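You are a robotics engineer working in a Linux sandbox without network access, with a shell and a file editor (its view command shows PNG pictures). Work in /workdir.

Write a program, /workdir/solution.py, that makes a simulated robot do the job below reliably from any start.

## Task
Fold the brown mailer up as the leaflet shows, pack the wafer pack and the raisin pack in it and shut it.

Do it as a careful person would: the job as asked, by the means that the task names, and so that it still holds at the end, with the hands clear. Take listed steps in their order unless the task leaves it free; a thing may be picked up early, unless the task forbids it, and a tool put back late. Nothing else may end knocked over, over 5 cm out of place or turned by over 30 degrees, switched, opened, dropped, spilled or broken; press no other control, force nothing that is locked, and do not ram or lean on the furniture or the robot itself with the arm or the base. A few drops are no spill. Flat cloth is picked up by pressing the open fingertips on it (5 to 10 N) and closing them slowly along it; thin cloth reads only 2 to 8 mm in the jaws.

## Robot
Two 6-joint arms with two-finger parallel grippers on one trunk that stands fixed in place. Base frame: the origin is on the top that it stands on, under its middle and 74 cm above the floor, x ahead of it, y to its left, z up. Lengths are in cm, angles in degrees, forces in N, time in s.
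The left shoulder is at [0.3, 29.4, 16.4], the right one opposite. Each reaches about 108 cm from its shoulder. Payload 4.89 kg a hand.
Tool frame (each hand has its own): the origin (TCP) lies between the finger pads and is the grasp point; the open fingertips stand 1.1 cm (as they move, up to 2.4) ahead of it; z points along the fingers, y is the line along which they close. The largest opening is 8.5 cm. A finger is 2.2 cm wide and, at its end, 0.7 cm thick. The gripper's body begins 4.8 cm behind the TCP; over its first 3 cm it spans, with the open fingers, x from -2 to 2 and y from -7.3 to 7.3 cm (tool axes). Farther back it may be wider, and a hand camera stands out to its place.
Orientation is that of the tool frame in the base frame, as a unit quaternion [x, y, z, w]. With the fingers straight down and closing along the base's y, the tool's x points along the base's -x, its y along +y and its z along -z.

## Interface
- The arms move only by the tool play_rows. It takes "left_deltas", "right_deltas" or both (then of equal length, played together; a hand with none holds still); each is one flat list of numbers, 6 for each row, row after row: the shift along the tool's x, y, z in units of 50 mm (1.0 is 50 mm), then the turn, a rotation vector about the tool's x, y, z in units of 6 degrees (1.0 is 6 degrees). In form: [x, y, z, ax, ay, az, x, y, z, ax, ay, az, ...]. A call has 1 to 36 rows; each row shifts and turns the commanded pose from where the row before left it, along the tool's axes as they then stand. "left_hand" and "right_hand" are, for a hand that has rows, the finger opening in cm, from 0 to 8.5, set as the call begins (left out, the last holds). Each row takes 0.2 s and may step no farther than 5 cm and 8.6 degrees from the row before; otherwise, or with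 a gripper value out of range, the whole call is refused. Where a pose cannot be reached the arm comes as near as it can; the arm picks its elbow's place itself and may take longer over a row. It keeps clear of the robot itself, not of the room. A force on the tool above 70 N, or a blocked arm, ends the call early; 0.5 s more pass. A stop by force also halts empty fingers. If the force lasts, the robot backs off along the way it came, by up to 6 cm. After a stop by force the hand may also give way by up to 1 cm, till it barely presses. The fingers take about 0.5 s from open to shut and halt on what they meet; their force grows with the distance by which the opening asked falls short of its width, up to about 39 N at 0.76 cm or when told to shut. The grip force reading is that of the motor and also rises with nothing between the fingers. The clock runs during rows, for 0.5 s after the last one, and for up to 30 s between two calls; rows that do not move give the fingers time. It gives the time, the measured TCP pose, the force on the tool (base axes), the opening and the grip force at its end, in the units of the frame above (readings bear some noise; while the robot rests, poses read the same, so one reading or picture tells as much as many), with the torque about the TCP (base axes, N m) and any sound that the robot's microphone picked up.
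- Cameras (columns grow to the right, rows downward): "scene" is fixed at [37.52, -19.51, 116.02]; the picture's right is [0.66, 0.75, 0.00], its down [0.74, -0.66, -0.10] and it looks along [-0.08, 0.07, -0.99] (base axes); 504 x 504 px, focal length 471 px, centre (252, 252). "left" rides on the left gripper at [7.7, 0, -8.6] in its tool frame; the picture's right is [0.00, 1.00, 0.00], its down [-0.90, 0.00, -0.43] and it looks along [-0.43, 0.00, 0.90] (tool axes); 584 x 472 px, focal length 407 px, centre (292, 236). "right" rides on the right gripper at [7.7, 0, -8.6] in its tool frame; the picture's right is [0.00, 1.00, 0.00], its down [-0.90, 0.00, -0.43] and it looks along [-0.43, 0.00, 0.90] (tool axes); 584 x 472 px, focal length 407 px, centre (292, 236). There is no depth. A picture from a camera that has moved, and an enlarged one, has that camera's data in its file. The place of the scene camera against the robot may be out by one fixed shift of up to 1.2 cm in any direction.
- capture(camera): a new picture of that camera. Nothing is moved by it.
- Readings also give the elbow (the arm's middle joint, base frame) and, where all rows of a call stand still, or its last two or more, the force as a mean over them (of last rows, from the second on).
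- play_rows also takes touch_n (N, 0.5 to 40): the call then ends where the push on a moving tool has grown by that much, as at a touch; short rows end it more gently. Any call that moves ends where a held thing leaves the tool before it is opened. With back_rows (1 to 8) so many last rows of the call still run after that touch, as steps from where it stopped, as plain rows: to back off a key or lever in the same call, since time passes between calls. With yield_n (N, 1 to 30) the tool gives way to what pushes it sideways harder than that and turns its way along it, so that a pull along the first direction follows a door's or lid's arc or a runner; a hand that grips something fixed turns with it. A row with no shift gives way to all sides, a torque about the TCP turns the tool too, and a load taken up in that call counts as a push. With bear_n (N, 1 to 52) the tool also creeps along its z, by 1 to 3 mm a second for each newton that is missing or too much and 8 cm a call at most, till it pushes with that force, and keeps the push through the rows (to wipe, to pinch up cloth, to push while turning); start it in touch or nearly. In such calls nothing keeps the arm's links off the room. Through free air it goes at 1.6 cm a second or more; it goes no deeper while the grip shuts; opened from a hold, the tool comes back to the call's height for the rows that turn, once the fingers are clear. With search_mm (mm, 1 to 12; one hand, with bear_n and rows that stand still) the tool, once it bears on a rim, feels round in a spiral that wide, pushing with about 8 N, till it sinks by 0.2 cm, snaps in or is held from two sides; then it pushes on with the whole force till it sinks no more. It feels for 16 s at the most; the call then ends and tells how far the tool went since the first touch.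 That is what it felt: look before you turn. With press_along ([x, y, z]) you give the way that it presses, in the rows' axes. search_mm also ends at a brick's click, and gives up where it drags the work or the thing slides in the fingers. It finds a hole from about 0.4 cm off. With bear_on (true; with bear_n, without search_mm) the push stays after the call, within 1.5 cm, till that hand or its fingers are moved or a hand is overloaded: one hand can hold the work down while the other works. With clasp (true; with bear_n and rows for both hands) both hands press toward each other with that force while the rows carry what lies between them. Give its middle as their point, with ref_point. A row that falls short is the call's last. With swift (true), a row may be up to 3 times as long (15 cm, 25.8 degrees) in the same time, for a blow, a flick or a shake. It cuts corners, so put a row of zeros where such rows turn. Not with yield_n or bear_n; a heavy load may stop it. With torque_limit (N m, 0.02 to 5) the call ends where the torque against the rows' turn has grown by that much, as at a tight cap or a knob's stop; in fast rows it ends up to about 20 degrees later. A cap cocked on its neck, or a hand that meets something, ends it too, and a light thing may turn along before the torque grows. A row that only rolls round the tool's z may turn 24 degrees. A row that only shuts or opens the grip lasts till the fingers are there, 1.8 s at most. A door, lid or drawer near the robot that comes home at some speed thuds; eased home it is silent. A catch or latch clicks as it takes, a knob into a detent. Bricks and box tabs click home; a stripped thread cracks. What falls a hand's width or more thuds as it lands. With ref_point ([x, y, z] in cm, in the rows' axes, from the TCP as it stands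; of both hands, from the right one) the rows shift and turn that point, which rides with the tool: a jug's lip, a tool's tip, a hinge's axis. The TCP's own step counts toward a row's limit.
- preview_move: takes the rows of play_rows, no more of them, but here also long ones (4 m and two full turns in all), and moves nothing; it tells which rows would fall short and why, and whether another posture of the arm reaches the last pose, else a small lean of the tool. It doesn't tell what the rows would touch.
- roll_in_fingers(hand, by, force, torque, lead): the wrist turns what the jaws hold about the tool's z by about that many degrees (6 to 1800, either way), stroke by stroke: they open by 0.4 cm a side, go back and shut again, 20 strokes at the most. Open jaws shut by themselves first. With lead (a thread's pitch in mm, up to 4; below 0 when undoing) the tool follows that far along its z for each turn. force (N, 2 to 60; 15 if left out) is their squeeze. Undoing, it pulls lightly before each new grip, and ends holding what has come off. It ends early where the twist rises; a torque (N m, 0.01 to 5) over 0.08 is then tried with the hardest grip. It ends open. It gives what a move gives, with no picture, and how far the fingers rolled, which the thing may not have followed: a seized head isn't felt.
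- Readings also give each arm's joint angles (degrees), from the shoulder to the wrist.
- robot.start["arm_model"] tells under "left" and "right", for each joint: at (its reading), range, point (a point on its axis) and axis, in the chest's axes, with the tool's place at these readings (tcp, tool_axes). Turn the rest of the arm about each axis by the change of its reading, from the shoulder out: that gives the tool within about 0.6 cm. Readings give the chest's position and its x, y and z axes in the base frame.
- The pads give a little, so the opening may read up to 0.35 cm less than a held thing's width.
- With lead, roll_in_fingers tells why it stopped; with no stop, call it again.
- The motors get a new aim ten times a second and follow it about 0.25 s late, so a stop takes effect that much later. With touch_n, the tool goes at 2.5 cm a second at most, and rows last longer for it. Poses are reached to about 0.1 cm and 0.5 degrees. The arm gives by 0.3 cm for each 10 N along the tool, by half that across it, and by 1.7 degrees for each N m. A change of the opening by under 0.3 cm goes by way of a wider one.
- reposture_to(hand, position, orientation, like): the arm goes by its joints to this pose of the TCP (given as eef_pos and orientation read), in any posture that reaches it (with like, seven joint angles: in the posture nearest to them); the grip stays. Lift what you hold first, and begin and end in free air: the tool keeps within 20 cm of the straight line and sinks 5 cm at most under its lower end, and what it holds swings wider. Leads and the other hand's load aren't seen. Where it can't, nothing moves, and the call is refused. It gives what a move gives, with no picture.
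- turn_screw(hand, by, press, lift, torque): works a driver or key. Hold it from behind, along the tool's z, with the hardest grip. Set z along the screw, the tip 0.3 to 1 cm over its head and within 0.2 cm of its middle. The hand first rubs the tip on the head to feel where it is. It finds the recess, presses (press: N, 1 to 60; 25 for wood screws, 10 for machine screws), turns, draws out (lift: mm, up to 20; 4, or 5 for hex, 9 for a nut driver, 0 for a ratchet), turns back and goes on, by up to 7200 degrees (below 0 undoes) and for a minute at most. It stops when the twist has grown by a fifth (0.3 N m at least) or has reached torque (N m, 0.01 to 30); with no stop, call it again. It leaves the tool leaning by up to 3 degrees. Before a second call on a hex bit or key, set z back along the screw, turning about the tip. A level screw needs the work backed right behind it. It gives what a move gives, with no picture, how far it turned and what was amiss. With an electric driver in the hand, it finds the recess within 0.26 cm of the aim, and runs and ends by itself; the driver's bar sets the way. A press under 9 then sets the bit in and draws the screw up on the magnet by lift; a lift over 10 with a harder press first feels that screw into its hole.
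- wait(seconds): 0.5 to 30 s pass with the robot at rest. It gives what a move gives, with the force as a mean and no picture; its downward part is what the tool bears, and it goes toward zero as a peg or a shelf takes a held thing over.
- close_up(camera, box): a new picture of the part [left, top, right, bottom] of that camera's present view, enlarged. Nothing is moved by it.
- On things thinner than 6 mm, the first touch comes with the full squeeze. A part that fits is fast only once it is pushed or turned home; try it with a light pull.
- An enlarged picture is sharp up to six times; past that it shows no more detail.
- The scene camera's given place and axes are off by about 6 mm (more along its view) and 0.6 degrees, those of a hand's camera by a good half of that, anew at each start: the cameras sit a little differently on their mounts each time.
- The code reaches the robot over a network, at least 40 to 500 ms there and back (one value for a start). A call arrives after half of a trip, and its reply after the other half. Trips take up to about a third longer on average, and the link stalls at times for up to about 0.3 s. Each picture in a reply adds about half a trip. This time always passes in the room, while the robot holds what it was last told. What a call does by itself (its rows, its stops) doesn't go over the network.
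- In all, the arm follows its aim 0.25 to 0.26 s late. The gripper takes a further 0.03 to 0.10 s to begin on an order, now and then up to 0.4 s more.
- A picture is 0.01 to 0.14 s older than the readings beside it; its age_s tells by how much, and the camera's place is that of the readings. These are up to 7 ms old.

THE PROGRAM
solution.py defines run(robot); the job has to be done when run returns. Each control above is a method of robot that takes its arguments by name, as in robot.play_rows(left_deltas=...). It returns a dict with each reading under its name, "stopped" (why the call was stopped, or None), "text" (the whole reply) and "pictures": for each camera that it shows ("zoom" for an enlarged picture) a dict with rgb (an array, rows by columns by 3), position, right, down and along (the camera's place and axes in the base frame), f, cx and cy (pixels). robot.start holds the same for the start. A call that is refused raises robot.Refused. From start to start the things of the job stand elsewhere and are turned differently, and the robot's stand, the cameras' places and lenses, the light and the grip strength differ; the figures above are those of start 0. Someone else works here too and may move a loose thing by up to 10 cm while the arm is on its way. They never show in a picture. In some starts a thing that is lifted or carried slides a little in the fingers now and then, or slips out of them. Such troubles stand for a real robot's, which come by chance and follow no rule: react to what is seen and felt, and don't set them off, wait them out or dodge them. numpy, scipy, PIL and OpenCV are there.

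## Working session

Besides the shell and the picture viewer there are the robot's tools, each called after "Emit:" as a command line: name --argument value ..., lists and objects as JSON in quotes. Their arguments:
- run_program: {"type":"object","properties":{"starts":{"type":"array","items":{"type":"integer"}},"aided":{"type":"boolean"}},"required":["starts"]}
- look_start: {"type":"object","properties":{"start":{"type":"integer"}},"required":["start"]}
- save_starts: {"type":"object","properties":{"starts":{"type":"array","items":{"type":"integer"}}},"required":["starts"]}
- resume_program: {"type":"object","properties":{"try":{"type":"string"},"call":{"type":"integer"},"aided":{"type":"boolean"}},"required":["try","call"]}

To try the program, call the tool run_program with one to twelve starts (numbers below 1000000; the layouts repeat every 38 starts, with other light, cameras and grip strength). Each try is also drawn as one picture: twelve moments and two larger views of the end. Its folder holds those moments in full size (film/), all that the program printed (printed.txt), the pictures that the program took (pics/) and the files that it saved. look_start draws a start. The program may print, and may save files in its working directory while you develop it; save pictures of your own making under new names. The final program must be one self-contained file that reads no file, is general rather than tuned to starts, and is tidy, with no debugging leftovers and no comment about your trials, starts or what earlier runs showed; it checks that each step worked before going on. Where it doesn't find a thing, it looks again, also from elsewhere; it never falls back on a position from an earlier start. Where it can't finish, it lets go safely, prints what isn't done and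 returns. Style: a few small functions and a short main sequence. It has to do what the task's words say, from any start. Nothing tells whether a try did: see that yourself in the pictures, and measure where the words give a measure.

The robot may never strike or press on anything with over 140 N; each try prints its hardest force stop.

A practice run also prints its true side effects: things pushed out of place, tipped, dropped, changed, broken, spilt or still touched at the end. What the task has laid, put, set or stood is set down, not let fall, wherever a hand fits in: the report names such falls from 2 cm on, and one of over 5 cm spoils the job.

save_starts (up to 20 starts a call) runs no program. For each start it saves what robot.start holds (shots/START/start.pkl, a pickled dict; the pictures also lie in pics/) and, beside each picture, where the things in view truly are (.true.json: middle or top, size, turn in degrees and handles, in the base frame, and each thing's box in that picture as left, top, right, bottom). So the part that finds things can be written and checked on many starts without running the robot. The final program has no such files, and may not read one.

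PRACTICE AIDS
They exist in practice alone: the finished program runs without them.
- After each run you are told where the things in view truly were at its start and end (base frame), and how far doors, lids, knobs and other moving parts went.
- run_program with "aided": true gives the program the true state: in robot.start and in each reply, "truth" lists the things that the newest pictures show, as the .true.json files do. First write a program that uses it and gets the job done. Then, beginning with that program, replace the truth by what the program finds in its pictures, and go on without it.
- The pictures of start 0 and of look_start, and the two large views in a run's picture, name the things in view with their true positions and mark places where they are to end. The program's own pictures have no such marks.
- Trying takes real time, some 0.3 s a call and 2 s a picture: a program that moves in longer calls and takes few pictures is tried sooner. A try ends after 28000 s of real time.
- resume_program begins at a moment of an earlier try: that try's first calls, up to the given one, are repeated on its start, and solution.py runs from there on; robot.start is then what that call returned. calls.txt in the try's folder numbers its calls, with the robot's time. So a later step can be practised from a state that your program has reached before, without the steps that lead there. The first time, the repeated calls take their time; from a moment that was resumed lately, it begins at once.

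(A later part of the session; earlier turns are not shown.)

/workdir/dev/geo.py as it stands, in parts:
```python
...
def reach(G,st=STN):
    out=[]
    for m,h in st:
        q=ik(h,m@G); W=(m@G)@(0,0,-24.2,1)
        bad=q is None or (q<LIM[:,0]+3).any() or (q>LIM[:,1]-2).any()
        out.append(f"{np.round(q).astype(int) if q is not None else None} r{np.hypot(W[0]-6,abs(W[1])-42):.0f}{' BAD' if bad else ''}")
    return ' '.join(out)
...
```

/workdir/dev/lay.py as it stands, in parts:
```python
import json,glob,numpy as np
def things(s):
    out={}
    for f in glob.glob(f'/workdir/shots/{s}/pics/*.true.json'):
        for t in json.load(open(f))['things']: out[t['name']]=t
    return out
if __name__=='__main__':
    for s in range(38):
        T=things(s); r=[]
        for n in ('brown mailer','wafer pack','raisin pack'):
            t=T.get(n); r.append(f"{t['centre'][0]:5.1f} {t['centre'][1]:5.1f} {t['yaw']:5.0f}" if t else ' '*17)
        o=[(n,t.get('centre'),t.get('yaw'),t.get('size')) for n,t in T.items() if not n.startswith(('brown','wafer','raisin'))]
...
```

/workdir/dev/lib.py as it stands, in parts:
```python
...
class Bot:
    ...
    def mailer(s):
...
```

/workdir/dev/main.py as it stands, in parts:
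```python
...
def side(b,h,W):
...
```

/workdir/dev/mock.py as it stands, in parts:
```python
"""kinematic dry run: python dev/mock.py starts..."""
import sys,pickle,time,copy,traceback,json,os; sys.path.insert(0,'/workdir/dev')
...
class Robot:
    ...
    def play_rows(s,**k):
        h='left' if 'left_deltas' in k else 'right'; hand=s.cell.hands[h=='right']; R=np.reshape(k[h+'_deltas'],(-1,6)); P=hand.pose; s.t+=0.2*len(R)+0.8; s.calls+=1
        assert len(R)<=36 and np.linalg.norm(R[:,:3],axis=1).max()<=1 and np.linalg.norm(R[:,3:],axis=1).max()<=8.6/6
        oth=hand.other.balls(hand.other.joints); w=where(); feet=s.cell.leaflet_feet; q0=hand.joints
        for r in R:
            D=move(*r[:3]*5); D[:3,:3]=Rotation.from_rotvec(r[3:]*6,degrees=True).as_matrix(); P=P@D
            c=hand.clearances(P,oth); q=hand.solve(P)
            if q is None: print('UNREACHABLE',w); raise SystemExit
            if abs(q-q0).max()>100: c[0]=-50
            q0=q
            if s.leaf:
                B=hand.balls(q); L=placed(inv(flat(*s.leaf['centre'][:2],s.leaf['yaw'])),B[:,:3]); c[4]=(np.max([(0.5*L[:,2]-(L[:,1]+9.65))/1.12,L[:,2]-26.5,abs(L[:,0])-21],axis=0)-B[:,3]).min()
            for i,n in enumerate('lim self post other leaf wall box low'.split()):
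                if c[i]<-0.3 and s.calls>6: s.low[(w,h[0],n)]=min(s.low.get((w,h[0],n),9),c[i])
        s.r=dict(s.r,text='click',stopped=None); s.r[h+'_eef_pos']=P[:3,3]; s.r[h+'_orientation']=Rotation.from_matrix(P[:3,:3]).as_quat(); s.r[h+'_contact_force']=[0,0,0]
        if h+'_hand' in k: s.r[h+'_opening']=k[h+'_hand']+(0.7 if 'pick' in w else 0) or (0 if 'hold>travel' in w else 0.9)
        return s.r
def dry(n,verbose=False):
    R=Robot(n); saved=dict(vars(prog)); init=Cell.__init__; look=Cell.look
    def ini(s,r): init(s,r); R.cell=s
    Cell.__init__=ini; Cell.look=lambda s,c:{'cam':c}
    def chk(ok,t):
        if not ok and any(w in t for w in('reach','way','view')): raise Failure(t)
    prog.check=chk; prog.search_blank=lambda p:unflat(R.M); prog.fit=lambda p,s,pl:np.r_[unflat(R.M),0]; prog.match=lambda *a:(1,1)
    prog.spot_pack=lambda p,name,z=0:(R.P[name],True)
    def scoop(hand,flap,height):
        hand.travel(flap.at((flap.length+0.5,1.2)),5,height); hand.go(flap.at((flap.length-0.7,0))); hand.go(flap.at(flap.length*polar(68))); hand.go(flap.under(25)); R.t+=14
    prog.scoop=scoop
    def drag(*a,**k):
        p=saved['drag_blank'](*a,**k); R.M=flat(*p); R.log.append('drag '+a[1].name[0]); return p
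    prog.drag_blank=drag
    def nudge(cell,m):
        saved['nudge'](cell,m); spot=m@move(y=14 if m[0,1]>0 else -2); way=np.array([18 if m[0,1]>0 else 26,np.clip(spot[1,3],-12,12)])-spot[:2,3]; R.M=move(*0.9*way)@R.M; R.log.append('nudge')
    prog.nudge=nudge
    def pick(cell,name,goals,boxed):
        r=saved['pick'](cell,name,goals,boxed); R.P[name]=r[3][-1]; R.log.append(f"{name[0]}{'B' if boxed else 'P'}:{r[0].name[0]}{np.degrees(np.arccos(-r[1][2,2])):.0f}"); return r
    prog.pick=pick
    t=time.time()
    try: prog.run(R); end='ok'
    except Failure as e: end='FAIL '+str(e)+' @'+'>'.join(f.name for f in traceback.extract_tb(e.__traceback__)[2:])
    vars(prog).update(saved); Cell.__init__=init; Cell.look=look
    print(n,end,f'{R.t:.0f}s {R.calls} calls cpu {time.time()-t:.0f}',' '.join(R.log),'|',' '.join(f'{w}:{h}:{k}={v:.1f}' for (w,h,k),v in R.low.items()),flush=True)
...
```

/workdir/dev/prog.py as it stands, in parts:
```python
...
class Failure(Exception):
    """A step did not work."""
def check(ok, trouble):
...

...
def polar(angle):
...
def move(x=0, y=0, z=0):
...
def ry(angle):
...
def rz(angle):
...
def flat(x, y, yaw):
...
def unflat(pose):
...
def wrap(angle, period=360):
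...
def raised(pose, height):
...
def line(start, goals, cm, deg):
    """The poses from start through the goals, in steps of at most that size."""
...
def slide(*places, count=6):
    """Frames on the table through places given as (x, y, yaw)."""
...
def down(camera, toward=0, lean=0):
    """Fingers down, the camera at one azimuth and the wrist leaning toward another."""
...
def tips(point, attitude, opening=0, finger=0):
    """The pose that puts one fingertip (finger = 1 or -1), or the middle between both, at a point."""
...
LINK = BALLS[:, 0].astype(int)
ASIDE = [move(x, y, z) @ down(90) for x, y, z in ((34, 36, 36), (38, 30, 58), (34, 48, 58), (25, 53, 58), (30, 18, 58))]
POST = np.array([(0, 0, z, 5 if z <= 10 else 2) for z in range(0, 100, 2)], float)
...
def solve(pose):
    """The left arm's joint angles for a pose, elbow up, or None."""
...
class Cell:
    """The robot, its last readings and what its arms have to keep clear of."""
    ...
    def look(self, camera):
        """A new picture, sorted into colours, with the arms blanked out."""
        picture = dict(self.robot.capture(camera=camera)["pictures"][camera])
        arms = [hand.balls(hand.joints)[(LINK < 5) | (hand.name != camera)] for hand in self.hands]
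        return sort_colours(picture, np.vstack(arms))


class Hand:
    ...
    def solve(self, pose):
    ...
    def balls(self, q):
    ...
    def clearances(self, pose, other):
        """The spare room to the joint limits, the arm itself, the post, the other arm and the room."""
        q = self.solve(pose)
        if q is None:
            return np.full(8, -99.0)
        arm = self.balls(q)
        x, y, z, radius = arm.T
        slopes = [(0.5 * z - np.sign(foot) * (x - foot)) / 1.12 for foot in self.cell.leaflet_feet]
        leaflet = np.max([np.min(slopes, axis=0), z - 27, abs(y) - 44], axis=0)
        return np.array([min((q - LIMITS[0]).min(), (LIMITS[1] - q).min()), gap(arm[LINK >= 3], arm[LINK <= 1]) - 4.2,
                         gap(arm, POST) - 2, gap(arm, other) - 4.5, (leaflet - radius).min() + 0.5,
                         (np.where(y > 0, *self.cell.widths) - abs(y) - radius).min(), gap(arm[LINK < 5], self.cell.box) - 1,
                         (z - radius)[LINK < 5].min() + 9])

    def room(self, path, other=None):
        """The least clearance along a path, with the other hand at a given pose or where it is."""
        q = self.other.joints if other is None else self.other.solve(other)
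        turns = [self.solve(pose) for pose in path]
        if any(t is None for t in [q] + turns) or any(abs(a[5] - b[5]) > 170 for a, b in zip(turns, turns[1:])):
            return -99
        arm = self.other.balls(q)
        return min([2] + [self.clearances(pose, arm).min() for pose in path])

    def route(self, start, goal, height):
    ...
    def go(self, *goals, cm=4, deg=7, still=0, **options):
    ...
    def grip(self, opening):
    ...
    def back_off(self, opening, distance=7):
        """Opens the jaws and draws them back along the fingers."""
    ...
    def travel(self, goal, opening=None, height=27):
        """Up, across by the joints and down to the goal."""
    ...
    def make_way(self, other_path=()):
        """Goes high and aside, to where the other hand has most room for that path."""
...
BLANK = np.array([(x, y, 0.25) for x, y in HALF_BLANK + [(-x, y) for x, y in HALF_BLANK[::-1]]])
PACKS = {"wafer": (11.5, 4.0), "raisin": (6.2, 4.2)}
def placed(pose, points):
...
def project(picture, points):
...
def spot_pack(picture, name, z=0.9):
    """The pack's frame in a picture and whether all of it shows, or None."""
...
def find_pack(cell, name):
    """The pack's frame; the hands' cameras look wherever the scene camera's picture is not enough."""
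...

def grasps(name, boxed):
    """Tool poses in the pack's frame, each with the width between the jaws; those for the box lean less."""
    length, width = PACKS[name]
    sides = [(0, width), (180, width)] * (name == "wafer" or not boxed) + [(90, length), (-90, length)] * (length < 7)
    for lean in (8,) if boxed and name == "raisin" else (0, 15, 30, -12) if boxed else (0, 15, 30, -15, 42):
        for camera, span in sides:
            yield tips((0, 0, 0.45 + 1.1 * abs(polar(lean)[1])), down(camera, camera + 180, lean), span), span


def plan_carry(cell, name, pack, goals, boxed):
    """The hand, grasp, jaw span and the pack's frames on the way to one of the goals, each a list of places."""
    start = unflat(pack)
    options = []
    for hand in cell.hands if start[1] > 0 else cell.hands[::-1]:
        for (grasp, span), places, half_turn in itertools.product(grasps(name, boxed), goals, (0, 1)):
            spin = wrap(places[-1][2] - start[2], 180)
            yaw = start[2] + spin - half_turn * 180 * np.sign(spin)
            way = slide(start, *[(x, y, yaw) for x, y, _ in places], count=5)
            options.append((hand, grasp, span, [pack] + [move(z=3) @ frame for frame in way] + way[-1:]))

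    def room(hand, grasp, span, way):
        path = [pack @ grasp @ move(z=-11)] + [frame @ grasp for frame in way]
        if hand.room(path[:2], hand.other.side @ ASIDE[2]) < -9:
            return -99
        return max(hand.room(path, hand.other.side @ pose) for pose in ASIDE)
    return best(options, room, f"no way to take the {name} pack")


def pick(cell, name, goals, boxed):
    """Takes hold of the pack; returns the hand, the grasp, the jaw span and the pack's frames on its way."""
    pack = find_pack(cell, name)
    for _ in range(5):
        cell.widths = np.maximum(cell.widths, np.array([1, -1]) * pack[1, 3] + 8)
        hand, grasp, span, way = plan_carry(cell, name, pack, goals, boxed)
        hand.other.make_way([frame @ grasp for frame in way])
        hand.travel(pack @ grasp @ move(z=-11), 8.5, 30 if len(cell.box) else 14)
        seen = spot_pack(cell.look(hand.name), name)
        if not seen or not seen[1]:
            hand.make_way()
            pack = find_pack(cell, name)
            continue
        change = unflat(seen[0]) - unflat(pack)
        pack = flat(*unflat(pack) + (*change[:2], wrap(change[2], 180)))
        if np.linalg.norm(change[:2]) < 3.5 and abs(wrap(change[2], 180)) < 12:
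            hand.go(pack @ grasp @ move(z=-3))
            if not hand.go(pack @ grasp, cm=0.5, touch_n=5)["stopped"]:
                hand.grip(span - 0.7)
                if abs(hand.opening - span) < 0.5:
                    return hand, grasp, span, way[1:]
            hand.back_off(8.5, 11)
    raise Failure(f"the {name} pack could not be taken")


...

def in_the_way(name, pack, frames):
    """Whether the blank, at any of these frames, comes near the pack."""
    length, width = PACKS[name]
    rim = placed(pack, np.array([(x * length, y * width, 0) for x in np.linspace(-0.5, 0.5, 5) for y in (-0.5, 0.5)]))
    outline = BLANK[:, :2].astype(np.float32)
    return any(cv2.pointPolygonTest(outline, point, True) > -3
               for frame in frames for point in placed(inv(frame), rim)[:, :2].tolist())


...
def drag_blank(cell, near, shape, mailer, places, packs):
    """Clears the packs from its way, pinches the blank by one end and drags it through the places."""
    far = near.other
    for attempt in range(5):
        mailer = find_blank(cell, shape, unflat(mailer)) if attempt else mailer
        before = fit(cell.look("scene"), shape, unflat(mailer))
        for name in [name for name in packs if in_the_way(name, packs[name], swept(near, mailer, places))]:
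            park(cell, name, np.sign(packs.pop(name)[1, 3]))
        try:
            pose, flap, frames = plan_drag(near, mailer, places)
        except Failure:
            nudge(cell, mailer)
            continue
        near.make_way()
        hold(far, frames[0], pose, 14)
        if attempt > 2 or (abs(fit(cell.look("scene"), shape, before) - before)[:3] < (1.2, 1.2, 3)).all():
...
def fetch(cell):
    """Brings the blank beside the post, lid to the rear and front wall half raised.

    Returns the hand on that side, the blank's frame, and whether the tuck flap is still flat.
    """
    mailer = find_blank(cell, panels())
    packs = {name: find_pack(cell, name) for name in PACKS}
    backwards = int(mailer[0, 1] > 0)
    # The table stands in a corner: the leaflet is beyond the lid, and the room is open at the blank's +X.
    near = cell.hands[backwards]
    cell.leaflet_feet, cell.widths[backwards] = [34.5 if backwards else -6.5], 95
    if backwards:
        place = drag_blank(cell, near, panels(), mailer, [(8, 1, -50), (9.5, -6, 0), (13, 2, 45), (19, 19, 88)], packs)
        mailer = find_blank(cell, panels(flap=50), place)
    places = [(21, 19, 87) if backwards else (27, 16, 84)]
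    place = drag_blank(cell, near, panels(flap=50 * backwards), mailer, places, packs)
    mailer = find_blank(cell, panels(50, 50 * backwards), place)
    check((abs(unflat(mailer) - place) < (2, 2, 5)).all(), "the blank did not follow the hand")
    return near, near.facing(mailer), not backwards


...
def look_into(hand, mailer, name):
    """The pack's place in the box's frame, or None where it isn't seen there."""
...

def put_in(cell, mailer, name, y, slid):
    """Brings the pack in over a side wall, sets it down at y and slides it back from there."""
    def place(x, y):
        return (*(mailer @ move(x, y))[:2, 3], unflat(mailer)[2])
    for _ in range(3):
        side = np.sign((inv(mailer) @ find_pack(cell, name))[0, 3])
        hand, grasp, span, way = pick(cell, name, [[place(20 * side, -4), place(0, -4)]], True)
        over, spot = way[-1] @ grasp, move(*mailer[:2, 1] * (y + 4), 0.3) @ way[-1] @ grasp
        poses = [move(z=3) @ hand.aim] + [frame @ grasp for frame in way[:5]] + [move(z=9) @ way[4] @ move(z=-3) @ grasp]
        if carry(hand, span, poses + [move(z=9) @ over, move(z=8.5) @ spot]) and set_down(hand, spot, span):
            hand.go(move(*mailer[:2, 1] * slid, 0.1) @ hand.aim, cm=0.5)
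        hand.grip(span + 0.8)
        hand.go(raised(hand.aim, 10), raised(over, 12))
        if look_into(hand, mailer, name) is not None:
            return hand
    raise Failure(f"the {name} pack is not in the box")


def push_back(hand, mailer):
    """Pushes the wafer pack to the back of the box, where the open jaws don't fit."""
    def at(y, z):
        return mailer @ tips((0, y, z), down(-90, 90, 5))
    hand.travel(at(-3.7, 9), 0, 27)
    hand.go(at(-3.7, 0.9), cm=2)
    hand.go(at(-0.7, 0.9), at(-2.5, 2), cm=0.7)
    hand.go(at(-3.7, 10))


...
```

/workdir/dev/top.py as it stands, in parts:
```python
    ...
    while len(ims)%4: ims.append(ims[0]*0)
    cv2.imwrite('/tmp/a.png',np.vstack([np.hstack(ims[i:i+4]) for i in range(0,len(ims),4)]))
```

```bash
cd /workdir; cat > /tmp/pk2.py <<'E'
import sys,pickle; sys.path.insert(0,'/workdir/dev')
from prog import *
from lay import things
np.set_printoptions(precision=1,suppress=True,linewidth=160)
class R: start=pickle.load(open('/workdir/shots/5/start.pkl','rb'))
cell=Cell(R)
AS=ASIDE+[move(*p)@down(90) for p in ((18,12,62),)]
def G(name):
    length,width=PACKS[name]
    sides=[(0,width),(180,width)]+[(90,length),(-90,length)]*(length<7)
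    for twist,along,lean,(camera,span) in itertools.product((0,20,-20),(0,3.5,-3.5)[:1+2*(length>7)],(0,15,30,-15,42,55),sides):
        yield (twist,along,lean,camera),tips((along,0,0.45+1.1*abs(polar(lean)[1])),down(camera+twist,camera+twist+180,lean),span)
for n,name in ((4,'wafer'),(9,'wafer'),(16,'raisin'),(21,'wafer'),(23,'wafer'),(25,'wafer'),(32,'wafer'),(32,'raisin'),(34,'wafer'),(1,'wafer'),(11,'wafer'),(33,'wafer')):
    T=things(n); back=int(T['brown mailer']['yaw']<0); cell.leaflet_feet=[34.5 if back else -6.5]
    t=T[name+' pack']; P=flat(*t['centre'][:2],t['yaw']); out=[]
    cell.widths=[62,62]; cell.widths[back]=95; cell.widths=np.maximum(cell.widths,np.array([1,-1])*P[1,3]+8)
    print(n,name,unflat(P))
    for h in cell.hands:
        res=[]
        for k,g in G(name):
            r=[h.room([P@g@move(z=-11),P@g],h.other.side@a) for a in AS]
            res.append((round(float(max(r)),1),int(np.argmax(r)),k))
        print('   ',h.name,sum(r[0]>0 for r in res),sorted(res,key=lambda r:-r[0])[:4])
E
python /tmp/pk2.py
```

```text
4 wafer [ 21.2 -43.3 131. ]
    left 0 [(-3.7, 1, (-20, 0, -15, 0)), (-3.8, 1, (0, -3.5, 0, 0)), (-3.8, 1, (0, -3.5, 0, 180)), (-3.8, 1, (20, -3.5, 0, 0))]
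    right 1 [(0.8, 0, (20, -3.5, -15, 180)), (-0.4, 0, (0, -3.5, -15, 180)), (-1.4, 0, (20, 0, 30, 0)), (-1.6, 0, (20, 0, -15, 180))]
9 wafer [ 10.4 -27.7 -47. ]
    left 0 [(-0.9, 5, (20, -3.5, 30, 180)), (-1.0, 3, (0, -3.5, -15, 180)), (-1.0, 3, (20, -3.5, -15, 180)), (-1.0, 4, (20, -3.5, 55, 180))]
    right 0 [(-0.3, 0, (-20, 0, 30, 0)), (-1.0, 0, (0, 3.5, 42, 0)), (-1.0, 0, (-20, -3.5, 30, 0)), (-1.1, 0, (0, 0, 42, 0))]
16 raisin [ -0.5  26.5 141. ]
    left 1 [(0.9, 0, (-20, 0, 55, 0)), (-0.2, 0, (-20, 0, 42, 0)), (-0.7, 0, (0, 0, 55, 0)), (-0.9, 0, (20, 0, -15, 90))]
    right 1 [(0.1, 3, (0, 0, 55, 0)), (-0.2, 3, (0, 0, 42, 0)), (-0.5, 3, (20, 0, 55, 0)), (-1.1, 3, (20, 0, 15, -90))]
21 wafer [  3.9 -26.9 -88. ]
    left 0 [(-1.0, 3, (0, 0, -15, 180)), (-1.0, 3, (20, 0, -15, 180)), (-1.0, 3, (20, 3.5, -15, 180)), (-1.4, 3, (-20, 3.5, 42, 0))]
    right 5 [(0.7, 0, (-20, 3.5, 55, 0)), (0.5, 0, (-20, 0, 42, 0)), (0.4, 0, (-20, 0, 55, 0)), (0.4, 0, (-20, -3.5, 30, 0))]
23 wafer [  0.9 -26.5 -56. ]
    left 0 [(-1.0, 3, (-20, 3.5, -15, 180)), (-1.1, 3, (0, 0, 15, 0)), (-1.1, 2, (0, 0, -15, 180)), (-1.1, 3, (0, 3.5, -15, 180))]
    right 0 [(-0.9, 0, (20, 3.5, 42, 0)), (-0.9, 0, (20, -3.5, 30, 0)), (-1.0, 0, (0, -3.5, 42, 0)), (-1.0, 0, (-20, 0, 30, 0))]
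25 wafer [ 15.3 -26.8 129. ]
    left 2 [(0.2, 4, (20, 0, 42, 0)), (0.1, 4, (20, 3.5, 30, 0)), (-0.0, 4, (20, 3.5, 42, 0)), (-0.1, 5, (20, 0, 15, 0))]
    right 4 [(0.7, 0, (-20, 0, 30, 180)), (0.6, 0, (-20, -3.5, 30, 180)), (0.4, 0, (-20, -3.5, 42, 180)), (0.1, 0, (-20, 3.5, 30, 180))]
32 wafer [ -0.3 -29.1 -40. ]
    left 0 [(-1.1, 3, (0, 3.5, -15, 180)), (-1.1, 2, (-20, 0, -15, 180)), (-1.1, 3, (-20, 3.5, -15, 180)), (-2.2, 3, (-20, 3.5, 30, 0))]
    right 0 [(-0.8, 0, (0, -3.5, 30, 0)), (-0.9, 0, (0, 3.5, 42, 0)), (-1.1, 0, (-20, 0, 30, 0)), (-1.1, 0, (-20, 0, 42, 0))]
32 raisin [  2.2  27.4 -69. ]
    left 3 [(1.1, 0, (20, 0, 55, 180)), (0.5, 0, (0, 0, 42, 180)), (0.4, 0, (0, 0, 55, 180)), (-0.9, 0, (-20, 0, 30, 180))]
    right 1 [(0.2, 3, (20, 0, 55, 180)), (-0.1, 3, (20, 0, 42, 180)), (-0.7, 3, (20, 0, 30, 180)), (-1.0, 3, (-20, 0, -15, 0))]
34 wafer [ 15.7 -62.7 -44. ]
    left 0 [(-10.2, 2, (0, -3.5, 55, 0)), (-12.6, 0, (-20, -3.5, 30, 0)), (-12.9, 1, (0, -3.5, 42, 0)), (-12.9, 0, (-20, -3.5, 55, 0))]
    right 4 [(0.6, 0, (-20, 3.5, 0, 180)), (0.3, 0, (0, 3.5, 0, 180)), (0.1, 0, (20, -3.5, 15, 180)), (0.1, 0, (20, -3.5, -15, 0))]
1 wafer [ 19.1 -32.2 162. ]
    left 16 [(1.6, 0, (20, -3.5, 55, 0)), (1.4, 0, (20, 0, 55, 0)), (1.3, 0, (20, -3.5, 42, 0)), (1.2, 1, (20, 3.5, 55, 0))]
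    right 10 [(2.0, 0, (0, 0, 55, 0)), (2.0, 0, (0, -3.5, 42, 0)), (2.0, 0, (0, -3.5, 55, 0)), (2.0, 0, (20, 0, 55, 0))]
11 wafer [   8.   -26.7 -161. ]
    left 17 [(1.5, 3, (20, -3.5, 55, 0)), (1.4, 4, (0, -3.5, 55, 0)), (1.0, 5, (0, 0, 55, 0)), (1.0, 3, (20, 0, 55, 0))]
    right 7 [(2.0, 0, (0, -3.5, 55, 0)), (2.0, 0, (20, 0, 55, 0)), (2.0, 0, (20, -3.5, 42, 0)), (2.0, 0, (20, -3.5, 55, 0))]
33 wafer [29.2 49.3 37. ]
    left 12 [(2.0, 0, (0, 3.5, 0, 0)), (2.0, 0, (0, 3.5, 0, 180)), (2.0, 0, (0, -3.5, -15, 0)), (2.0, 0, (20, 3.5, 0, 180))]
    right 0 [(-2.5, 1, (20, 3.5, 15, 0)), (-2.5, 1, (20, 3.5, -15, 180)), (-2.6, 0, (20, 3.5, 30, 0)), (-3.1, 4, (20, 3.5, 42, 0))]
```

```bash
cd /workdir; sed -i 's/itertools.product((0,20,-20),/itertools.product((0,20,-20,38,-38),/' /tmp/pk2.py; python /tmp/pk2.py; cat > /tmp/floor2.py <<'E'
import sys,pickle; sys.path.insert(0,'/workdir/dev')
from prog import *
ims=[]; K=3.0
for s in sys.argv[1:]:
    d=pickle.load(open(f'/workdir/shots/{s}/start.pkl','rb'))
    ys=np.arange(50,-50,-1/K); xs=np.arange(10,-35,-1/K)
    G=np.stack([*np.meshgrid(xs,ys,indexing='ij'),np.full((len(xs),len(ys)),0)],-1)
    p=d['pictures']['scene']; p={k:np.array(v) for k,v in p.items()}
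    im=cv2.remap(p['rgb'],project(p,G).astype(np.float32),None,cv2.INTER_CUBIC)[...,::-1].copy()
    for y in (-30,0,30): cv2.line(im,(int((50-y)*K),0),(int((50-y)*K),im.shape[0]),(0,0,255),1)
    cv2.line(im,(0,int(16.5*K)),(im.shape[1],int(16.5*K)),(0,255,0),1)
    cv2.putText(im,s,(4,16),0,0.6,(0,255,0),2); ims.append(im)
while len(ims)%5: ims.append(ims[0]*0)
cv2.imwrite('/tmp/a.png',np.vstack([np.hstack(ims[i:i+5]) for i in range(0,len(ims),5)]))
E
python /tmp/floor2.py 0 1 2 4 5 6 7 9 10 11 12 13 14 15 16 19 20 21 22 23 24 25 26 28 29 30 31 32 34
```

```text
4 wafer [ 21.2 -43.3 131. ]
    left 0 [(-0.8, 1, (-38, -3.5, 55, 180)), (-1.4, 4, (-38, 0, 55, 180)), (-1.5, 1, (-38, -3.5, 42, 180)), (-1.6, 4, (-38, 0, 42, 180))]
    right 6 [(1.0, 0, (38, -3.5, 30, 0)), (0.8, 0, (20, -3.5, -15, 180)), (0.8, 0, (38, -3.5, -15, 180)), (0.5, 0, (38, 0, 42, 0))]
9 wafer [ 10.4 -27.7 -47. ]
    left 6 [(0.8, 4, (38, 3.5, 55, 180)), (0.7, 4, (38, 0, 55, 180)), (0.6, 5, (38, -3.5, 55, 180)), (0.5, 5, (38, 3.5, 42, 180))]
    right 4 [(0.6, 0, (-38, 0, 30, 0)), (0.6, 0, (-38, 3.5, 42, 0)), (0.4, 0, (-38, 3.5, 30, 0)), (0.1, 0, (-38, 3.5, 55, 0))]
16 raisin [ -0.5  26.5 141. ]
    left 1 [(0.9, 0, (-20, 0, 55, 0)), (-0.2, 0, (-20, 0, 42, 0)), (-0.6, 0, (38, 0, -15, 90)), (-0.6, 0, (-38, 0, 30, -90))]
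    right 1 [(0.1, 3, (0, 0, 55, 0)), (-0.2, 3, (0, 0, 42, 0)), (-0.5, 3, (20, 0, 55, 0)), (-1.1, 3, (20, 0, 15, -90))]
21 wafer [  3.9 -26.9 -88. ]
    left 4 [(0.6, 2, (-38, -3.5, 55, 0)), (0.4, 3, (-38, 0, 55, 0)), (0.2, 3, (-38, 3.5, 55, 0)), (0.1, 2, (-38, -3.5, 42, 0))]
    right 9 [(2.0, 0, (-38, 0, 55, 0)), (1.7, 0, (-38, -3.5, 42, 0)), (1.7, 0, (-38, -3.5, 55, 0)), (0.7, 0, (-20, 3.5, 55, 0))]
23 wafer [  0.9 -26.5 -56. ]
    left 0 [(-1.0, 3, (-20, 3.5, -15, 180)), (-1.1, 3, (0, 0, 15, 0)), (-1.1, 2, (0, 0, -15, 180)), (-1.1, 3, (0, 3.5, -15, 180))]
    right 0 [(-0.8, 0, (-38, 0, 30, 0)), (-0.9, 0, (20, 3.5, 42, 0)), (-0.9, 0, (20, -3.5, 30, 0)), (-1.0, 0, (0, -3.5, 42, 0))]
25 wafer [ 15.3 -26.8 129. ]
    left 17 [(1.0, 1, (38, 0, 55, 0)), (1.0, 4, (38, 3.5, 55, 0)), (0.8, 4, (38, 0, 42, 0)), (0.8, 4, (38, -3.5, 42, 0))]
    right 17 [(2.0, 0, (38, -3.5, 55, 0)), (2.0, 0, (-38, -3.5, 30, 180)), (1.8, 0, (-38, 0, 30, 180)), (1.6, 0, (-38, -3.5, 42, 180))]
32 wafer [ -0.3 -29.1 -40. ]
    left 0 [(-1.0, 3, (-38, 3.5, -15, 180)), (-1.1, 3, (0, 3.5, -15, 180)), (-1.1, 2, (-20, 0, -15, 180)), (-1.1, 3, (-20, 3.5, -15, 180))]
    right 0 [(-0.8, 0, (0, -3.5, 30, 0)), (-0.9, 0, (0, 3.5, 42, 0)), (-1.1, 0, (-20, 0, 30, 0)), (-1.1, 0, (-20, 0, 42, 0))]
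32 raisin [  2.2  27.4 -69. ]
    left 3 [(1.1, 0, (20, 0, 55, 180)), (0.5, 0, (0, 0, 42, 180)), (0.4, 0, (0, 0, 55, 180)), (-0.9, 0, (-20, 0, 30, 180))]
    right 2 [(0.4, 3, (38, 0, 55, 180)), (0.2, 3, (20, 0, 55, 180)), (-0.1, 3, (20, 0, 42, 180)), (-0.1, 3, (38, 0, 42, 180))]
34 wafer [ 15.7 -62.7 -44. ]
    left 0 [(-6.6, 4, (-38, 3.5, 55, 0)), (-7.8, 4, (-38, 0, 55, 0)), (-8.2, 4, (-38, 0, 42, 0)), (-9.9, 4, (-38, -3.5, 55, 0))]
    right 10 [(2.0, 0, (38, -3.5, 30, 180)), (1.9, 0, (38, -3.5, 42, 180)), (1.0, 0, (38, 0, 15, 180)), (1.0, 0, (38, 0, -15, 0))]
1 wafer [ 19.1 -32.2 162. ]
    left 28 [(1.9, 0, (38, -3.5, 55, 0)), (1.7, 1, (38, 0, 55, 0)), (1.6, 0, (20, -3.5, 55, 0)), (1.5, 1, (38, 3.5, 55, 0))]
    right 19 [(2.0, 0, (0, 0, 55, 0)), (2.0, 0, (0, -3.5, 42, 0)), (2.0, 0, (0, -3.5, 55, 0)), (2.0, 0, (20, 0, 55, 0))]
11 wafer [   8.   -26.7 -161. ]
    left 26 [(1.5, 3, (20, -3.5, 55, 0)), (1.4, 4, (0, -3.5, 55, 0)), (1.3, 3, (38, -3.5, 55, 0)), (1.0, 5, (0, 0, 55, 0))]
    right 14 [(2.0, 0, (0, -3.5, 55, 0)), (2.0, 0, (20, 0, 55, 0)), (2.0, 0, (20, -3.5, 42, 0)), (2.0, 0, (20, -3.5, 55, 0))]
33 wafer [29.2 49.3 37. ]
    left 24 [(2.0, 0, (0, 3.5, 0, 0)), (2.0, 0, (0, 3.5, 0, 180)), (2.0, 0, (0, -3.5, -15, 0)), (2.0, 0, (20, 3.5, 0, 180))]
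    right 0 [(-0.4, 1, (38, 3.5, 42, 0)), (-0.7, 1, (38, 3.5, 30, 0)), (-1.2, 1, (38, 3.5, 15, 0)), (-1.2, 1, (38, 3.5, -15, 180))]
```

View /tmp/a.png

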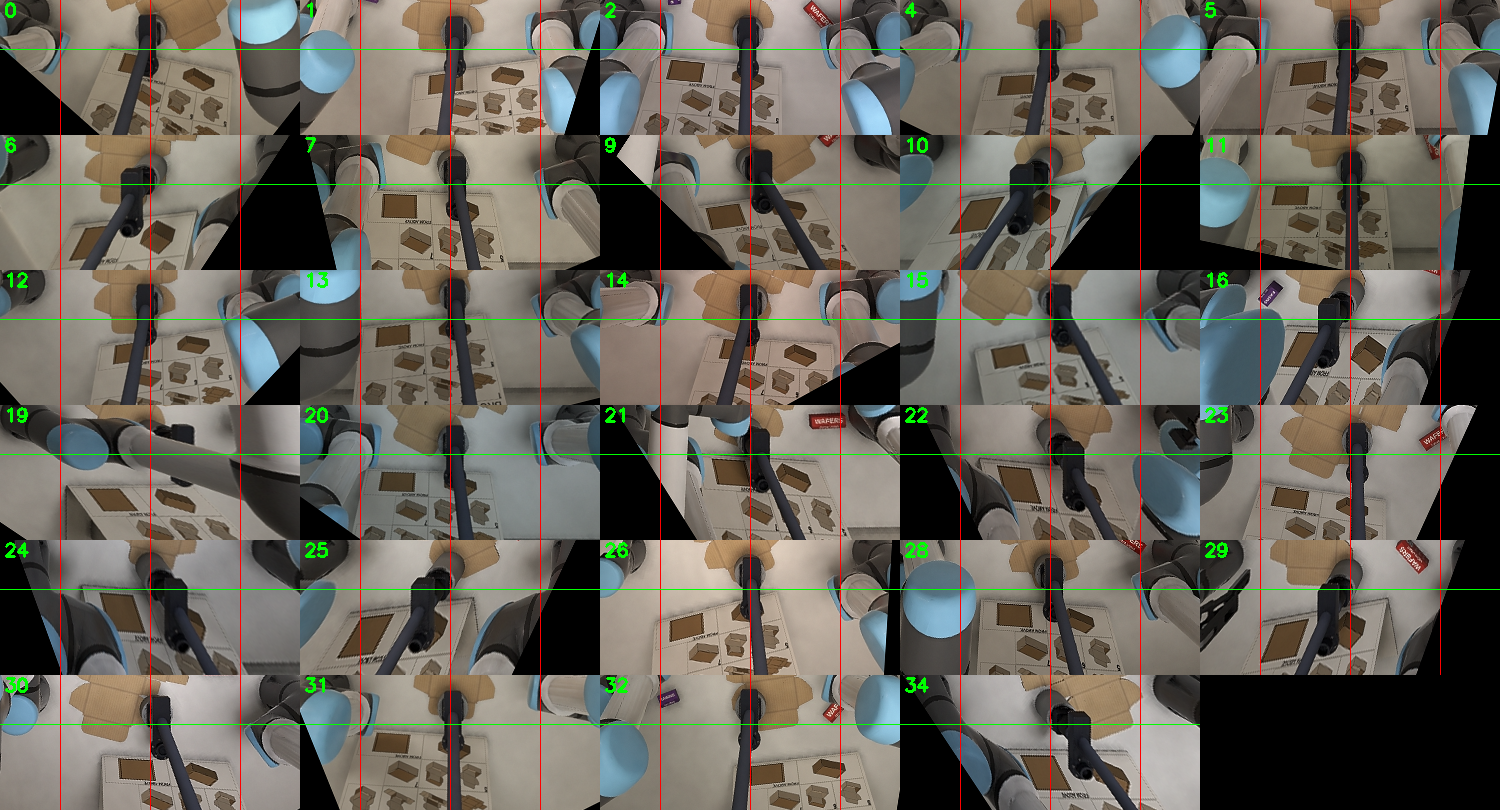

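```bash
cd /workdir; python - <<'E'
p='dev/prog.py'; s=open(p).read()
a=s.index("def grasps(name, boxed):"); b=s.index("def in_the_way(")
s=s[:a]+'''def grasps(name, boxed):
    """Tool poses in the pack's frame, each with the width between the jaws. Those for the box are square and lean less."""
    length, width = PACKS[name]
    sides = [(0, width), (180, width)] * (name == "wafer" or not boxed) + [(90, length), (-90, length)] * (name == "raisin")
    leans = (0, 15, 30, -15, 42, 55) if not boxed else (0, 15, 30, -12) if name == "wafer" else (0, 8, -8)
    skews = [(0, 0)] if boxed else itertools.product((0, 20, -20, 38, -38), (0, 3.5, -3.5) if name == "wafer" else (0,))
    for (twist, along), lean, (camera, span) in itertools.product(skews, leans, sides):
        yield tips((along, 0, 0.45 + 1.1 * abs(polar(lean)[1])), down(camera + twist, camera + twist + 180, lean), span), span


def plan_carry(cell, name, pack, goals, boxed):
    """A hand, its grasp, the jaws' span and the pack's frames on the way to one of the goals, or None.

    A goal is the pack's final yaw and the places that it passes.
    """
    x, y, yaw = unflat(pack)
    ways = [[move(z=3) @ frame for frame in slide((x, y, yaw), *[(*place, yaw + spin) for place in places], count=5)]
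            for final, *places in goals for spin in (wrap(final - yaw, 180), (yaw - final) % 180 - 180 * 0)]
    for need, (grasp, span), hand in itertools.product((0.7, -0.5), grasps(name, boxed), cell.hands[::1 if y > 0 else -1]):
        start = [pack @ grasp @ move(z=-11), pack @ grasp]
        asides = [pose for pose in hand.other.side @ ASIDE if hand.room(start, pose, need) > need]
        for way, aside in itertools.product(ways, asides):
            if hand.room(start + [frame @ grasp for frame in way] + [move(z=-3) @ way[-1] @ grasp], aside, need) > need:
                return hand, grasp, span, way
    return None


def pick(name, pack, hand, grasp, span, way):
    """Looks at the pack from close by and takes it. Returns whether it is held, and its frame where that is known."""
    hand.other.make_way([pack @ grasp @ move(z=-11), pack @ grasp] + [frame @ grasp for frame in way])
    hand.travel(pack @ grasp @ move(z=-11), 8.5, 30 if len(hand.cell.box) else 14)
    seen = spot_pack(hand.cell.look(hand.name), name)
    if not seen or not seen[1]:
        hand.make_way()
        return False, None
    x, y, spin = unflat(seen[0]) - unflat(pack)
    pack = flat(*unflat(pack) + (x, y, wrap(spin, 180)))
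    if np.hypot(x, y) > 3.5 or abs(wrap(spin, 180)) > 12 or hand.room([pack @ grasp]) < -0.8:
        return False, pack
    hand.go(pack @ grasp @ move(z=-3))
    if not hand.go(pack @ grasp, cm=0.5, touch_n=5)["stopped"]:
        hand.grip(span - 0.7)
        if hand.opening > span - 0.5:
            return True, None
    hand.back_off(8.5, 11)
    return False, pack


def carry(hand, span, poses, goal):
    """Lifts the pack, moves it through the poses and sets it down at the goal, unless it is lost on the way."""
    hand.go(move(z=3) @ hand.aim, *poses, cm=3, deg=6)
    if hand.opening > span - 0.5:
        hand.go(move(z=1) @ goal, cm=2)
        hand.go(move(z=-0.4) @ goal, cm=0.25, touch_n=3)
    return hand.opening > span - 0.5


def lay(hand, grasp, span, way):
    """Sets the held pack on the table at the end of its way."""
    kept = carry(hand, span, [frame @ grasp for frame in way], move(z=-3) @ way[-1] @ grasp)
    hand.back_off(8.5)
    return kept


def move_pack(cell, name, goals, deliver=lay):
    """Takes the pack to one of goals(side); where no one grasp will do, it is first laid in the open. Returns the hand."""
    pack = None
    for _ in range(9):
        pack = find_pack(cell, name) if pack is None else pack
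        side = np.sign(pack[1, 3])
        cell.widths = np.maximum(cell.widths, np.array([1, -1]) * pack[1, 3] + 8)
        direct = plan_carry(cell, name, pack, goals(side), deliver is not lay)
        plan = direct or plan_carry(cell, name, pack, [(unflat(pack)[2] + spin, (27, 27 * side)) for spin in (0, 45, -45, 90)], False)
        check(plan, f"there is no way to take the {name} pack")
        held, pack = pick(name, pack, *plan)
        if held and (deliver if direct else lay)(*plan) and direct:
            return plan[0]
    raise Failure(f"the {name} pack could not be moved")


def park(cell, name):
    """Sets the pack down beside the working area, if it can be, turned so that it is easily taken again."""
    easy = 90 * (name == "raisin")
    move_pack(cell, name, lambda side: [(easy + spin, *[(27, 30 * side)] * via, (28, 45.5 * side))
                                        for spin in (0, 30, -30, 60, -60, 90) for via in (0, 1)])


'''+s[b:]
s=s.replace("for spin in (wrap(final - yaw, 180), (yaw - final) % 180 - 180 * 0)]","for spin in sorted((final - yaw) % 180 - np.array([0, 180]), key=abs)]")
s=s.replace("park(cell, name, np.sign(packs.pop(name)[1, 3]))","park(cell, name)\n            del packs[name]")
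a=s.index("def put_in("); b=s.index("def push_back(")
s=s[:a]+'''def put_in(cell, mailer, name, y, slid):
    """Brings the pack in over a side wall, sets it down at y and slides it back from there. Returns the hand."""
    def deliver(hand, grasp, span, way):
        over, spot = way[-1] @ grasp, move(*mailer[:2, 1] * (y + 4), -2.7) @ way[-1] @ grasp
        poses = [frame @ grasp for frame in way[:5]] + [move(z=6) @ way[4] @ grasp, move(z=6) @ over, move(z=8.5) @ spot]
        if carry(hand, span, poses, spot):
            hand.go(move(*mailer[:2, 1] * slid, 0.1) @ hand.aim, cm=0.5)
        hand.grip(span + 0.8)
        hand.go(raised(hand.aim, 10), raised(over, 12))
        return look_into(hand, mailer, name) is not None
    return move_pack(cell, name, lambda side: [(unflat(mailer)[2], *[(mailer @ move(x, -4))[:2, 3] for x in (20 * side, 0)])], deliver)


'''+s[b:]
s=s.replace('''    def room(self, path, other=None):
        """The least clearance along a path, with the other hand at a given pose or where it is."""
        q = self.other.joints if other is None else self.other.solve(other)
        turns = [self.solve(pose) for pose in path]
        if any(t is None for t in [q] + turns) or any(abs(a[5] - b[5]) > 170 for a, b in zip(turns, turns[1:])):
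            return -99
        arm = self.other.balls(q)
        return min([2] + [self.clearances(pose, arm).min() for pose in path])
''','''    def room(self, path, other=None, hopeless=-9):
        """The least clearance along a path, with the other hand at a given pose or where it is."""
        q, least = self.other.joints if other is None else self.other.solve(other), 2
        if q is None:
            return -99
        arm = self.other.balls(q)
        for pose in path[::-1]:
            least = min(least, self.clearances(pose, arm).min())
            if least <= hopeless:
                return least
        return least if np.all(np.abs(np.diff([self.solve(pose)[5] for pose in path])) < 170) else -99
''')
s=s.replace("(z - radius)[LINK < 5].min() + 9])","(z - radius)[(LINK > 1) & (LINK < 5)].min() - 3])")
s=s.replace("ASIDE = [move(x, y, z) @ down(90) for x, y, z in ((34, 36, 36), (38, 30, 58), (34, 48, 58), (25, 53, 58), (30, 18, 58))]",
"ASIDE = np.array([move(*place) @ down(90) for place in ((34, 36, 36), (38, 30, 58), (34, 48, 58), (25, 53, 58), (30, 18, 58), (18, 12, 62))])")
s=s.replace("abs(y) - 44], axis=0)","abs(y) - (44 if max(self.cell.leaflet_feet) > 0 else 35)], axis=0)")
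s=s.replace("    cell.leaflet_feet, cell.widths[backwards] = [34.5 if backwards else -6.5], 95\n",
"    reach = placed(mailer, BLANK)[:, 0]\n    cell.leaflet_feet, cell.widths[backwards] = [max(34.5, reach.max() - 2) if backwards else min(-6.5, reach.min() + 1)], 95\n")
open(p,'w').write(s)
p='dev/mock.py'; s=open(p).read()
a=s.index("    def pick("); b=s.index("    t=time.time()")
s=s[:a]+'''    def pick(name,pack,hand,grasp,span,way):
        r=saved['pick'](name,pack,hand,grasp,span,way)
        if r[0]: R.P[name]=move(z=-3)@way[-1]
        y=abs(way[-1][1,3]); R.log.append(f"{name[0]}{'P' if y>40 else 'H' if y>20 else 'B'}:{hand.name[0]}{np.degrees(np.arccos(-grasp[2,2])):.0f}"+(f"t{wrap(unflat(grasp@ry(0)@rz(90))[2],90):.0f}" if abs(grasp[0,1]*grasp[1,1])>0.01 else '')+('' if r[0] else '!')); return r
    prog.pick=pick
'''+s[b:]
s=s.replace("if c[i]<-0.3 and s.calls>6:","if c[i]<-0.6 and s.calls>6 and not (w.startswith(('raise_back','raise_front')) and n=='leaf' and c[i]>-1.2):")
open(p,'w').write(s)
E
(timeout 550 python dev/mock.py 5 0 1 2 4 6 7 9 10 11 12 13 14 15 16 > /tmp/m1.txt & timeout 550 python dev/mock.py 19 20 21 22 23 24 25 26 28 29 30 31 32 34 > /tmp/m2.txt; wait); cat /tmp/m1.txt /tmp/m2.txt | sed 's/raise_back_wall>overbend:l:other=-2.0//; s/fold_tuck_flap>travel:r:wall=-2.2//'
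```

```text
5 FAIL no clear way for the left arm @fold_box>raise_back_wall>travel>route 195s 74 calls cpu 12 wP:r15 rP:l30 drag l | 
0 FAIL a pose is out of the right arm's reach @shut>travel>route>chk 648s 238 calls cpu 7 rP:l30 drag l wB:r12 rB:l8 |  
1 FAIL no clear way for the left arm @fold_box>raise_back_wall>travel>route 192s 72 calls cpu 15 wP:r55 rP:l30 drag l | 
2 FAIL no clear way for the left arm @fold_box>raise_back_wall>travel>route 193s 72 calls cpu 15 wP:r42 rP:l30 drag l | 
4 FAIL no clear way for the left arm @fold_box>raise_back_wall>travel>route 164s 60 calls cpu 14 rP:l30 drag l | 
6 FAIL a pose is out of the right arm's reach @shut>travel>route>chk 679s 260 calls cpu 9 wP:r15 rP:l30 drag l wB:r15 rH:l15 rB:r8 |  
7 FAIL no clear way for the left arm @fold_box>raise_back_wall>travel>route 191s 72 calls cpu 14 wP:r30 rP:l15 drag l | 
9 FAIL no clear way for the left arm @fold_box>raise_back_wall>travel>route 194s 74 calls cpu 17 wP:l55t38 rP:l30 drag l | 
10 FAIL no clear way for the left arm @fold_box>raise_back_wall>travel>route 189s 72 calls cpu 15 wP:r30 rP:l15 drag l | 
11 FAIL no clear way for the left arm @fold_box>raise_back_wall>travel>route 170s 62 calls cpu 14 rP:l30 drag l | 
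12 FAIL a pose is out of the right arm's reach @shut>travel>route>chk 659s 247 calls cpu 6 wP:r15 rP:l42 drag l wB:r15 rB:l8 |  
13 FAIL no clear way for the left arm @fold_box>raise_back_wall>travel>route 193s 72 calls cpu 13 wP:r30 rP:l42 drag l | 
14 FAIL a pose is out of the left arm's reach @fetch>drag>drag_blank>make_way>travel>route>chk 69s 32 calls cpu 1 wP:r30 rP:r15 | 
15 FAIL a pose is out of the right arm's reach @shut>travel>route>chk 661s 247 calls cpu 5 wP:r15 rP:l42 drag l wB:r15 rB:l8 |  
16 FAIL no clear way for the left arm @fetch>drag>drag_blank>park>move_pack>pick>pick>travel>route 51s 22 calls cpu 14 wP:r30 | 
19 FAIL no clear way for the left arm @fold_box>raise_back_wall>travel>route 190s 72 calls cpu 13 wP:r42 rP:l15 drag l | 
20 FAIL no clear way for the left arm @fold_box>raise_back_wall>travel>route 187s 72 calls cpu 15 wP:r15 rP:l15 drag l | 
21 FAIL no clear way for the left arm @fold_box>raise_back_wall>travel>route 201s 74 calls cpu 18 wP:r55t-38 rP:l30 drag l | drag_blank>make_way>travel:r:wall=-2.4
22 FAIL the blank could not be brought within reach @fetch>drag>drag_blank 150s 61 calls cpu 3 rP:l15 nudge nudge nudge nudge nudge | 
23 FAIL a pose is out of the right arm's reach @shut>travel>route>chk 628s 236 calls cpu 7 rP:r30 drag l wB:r30 rB:l8 | drag_blank>make_way>travel:l:other=-1.4 drag_blank>hold>travel:r:other=-4.2   move_pack>pick>travel:r:wall=-2.6
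24 FAIL no clear way for the left arm @fold_box>raise_back_wall>travel>route 196s 74 calls cpu 14 wP:r42 rP:l30 drag l | 
25 FAIL no clear way for the left arm @fold_box>raise_back_wall>travel>route 194s 72 calls cpu 15 wP:r30t-20 rP:l15 drag l | 
26 FAIL no clear way for the left arm @fold_box>raise_back_wall>travel>route 196s 72 calls cpu 15 wP:r15 rP:l42 drag l | 
28 FAIL no clear way for the left arm @fold_box>raise_back_wall>travel>route 188s 72 calls cpu 16 wP:r42 rP:l30 drag l | 
29 FAIL no clear way for the left arm @fold_box>raise_back_wall>travel>route 199s 72 calls cpu 15 wP:r30 rP:l42 drag l | 
30 FAIL a pose is out of the right arm's reach @fetch>drag>drag_blank>park>move_pack>pick>pick>make_way>travel>route>chk 57s 22 calls cpu 1 wP:l15 | 
31 FAIL no clear way for the left arm @fold_box>raise_back_wall>travel>route 198s 74 calls cpu 14 wP:r15 rP:r30 drag l | drag_blank>make_way>travel:l:other=-2.5 drag_blank>hold>travel:r:other=-5.4
32 FAIL a pose is out of the right arm's reach @pack_box>put_in>move_pack>pick>pick>travel>route>chk 551s 201 calls cpu 9 rP:l55 drag l |  
34 ok 719s 272 calls cpu 12 rP:l15 nudge drag l wH:r42t38 wB:l0 rB:l8 |  
```

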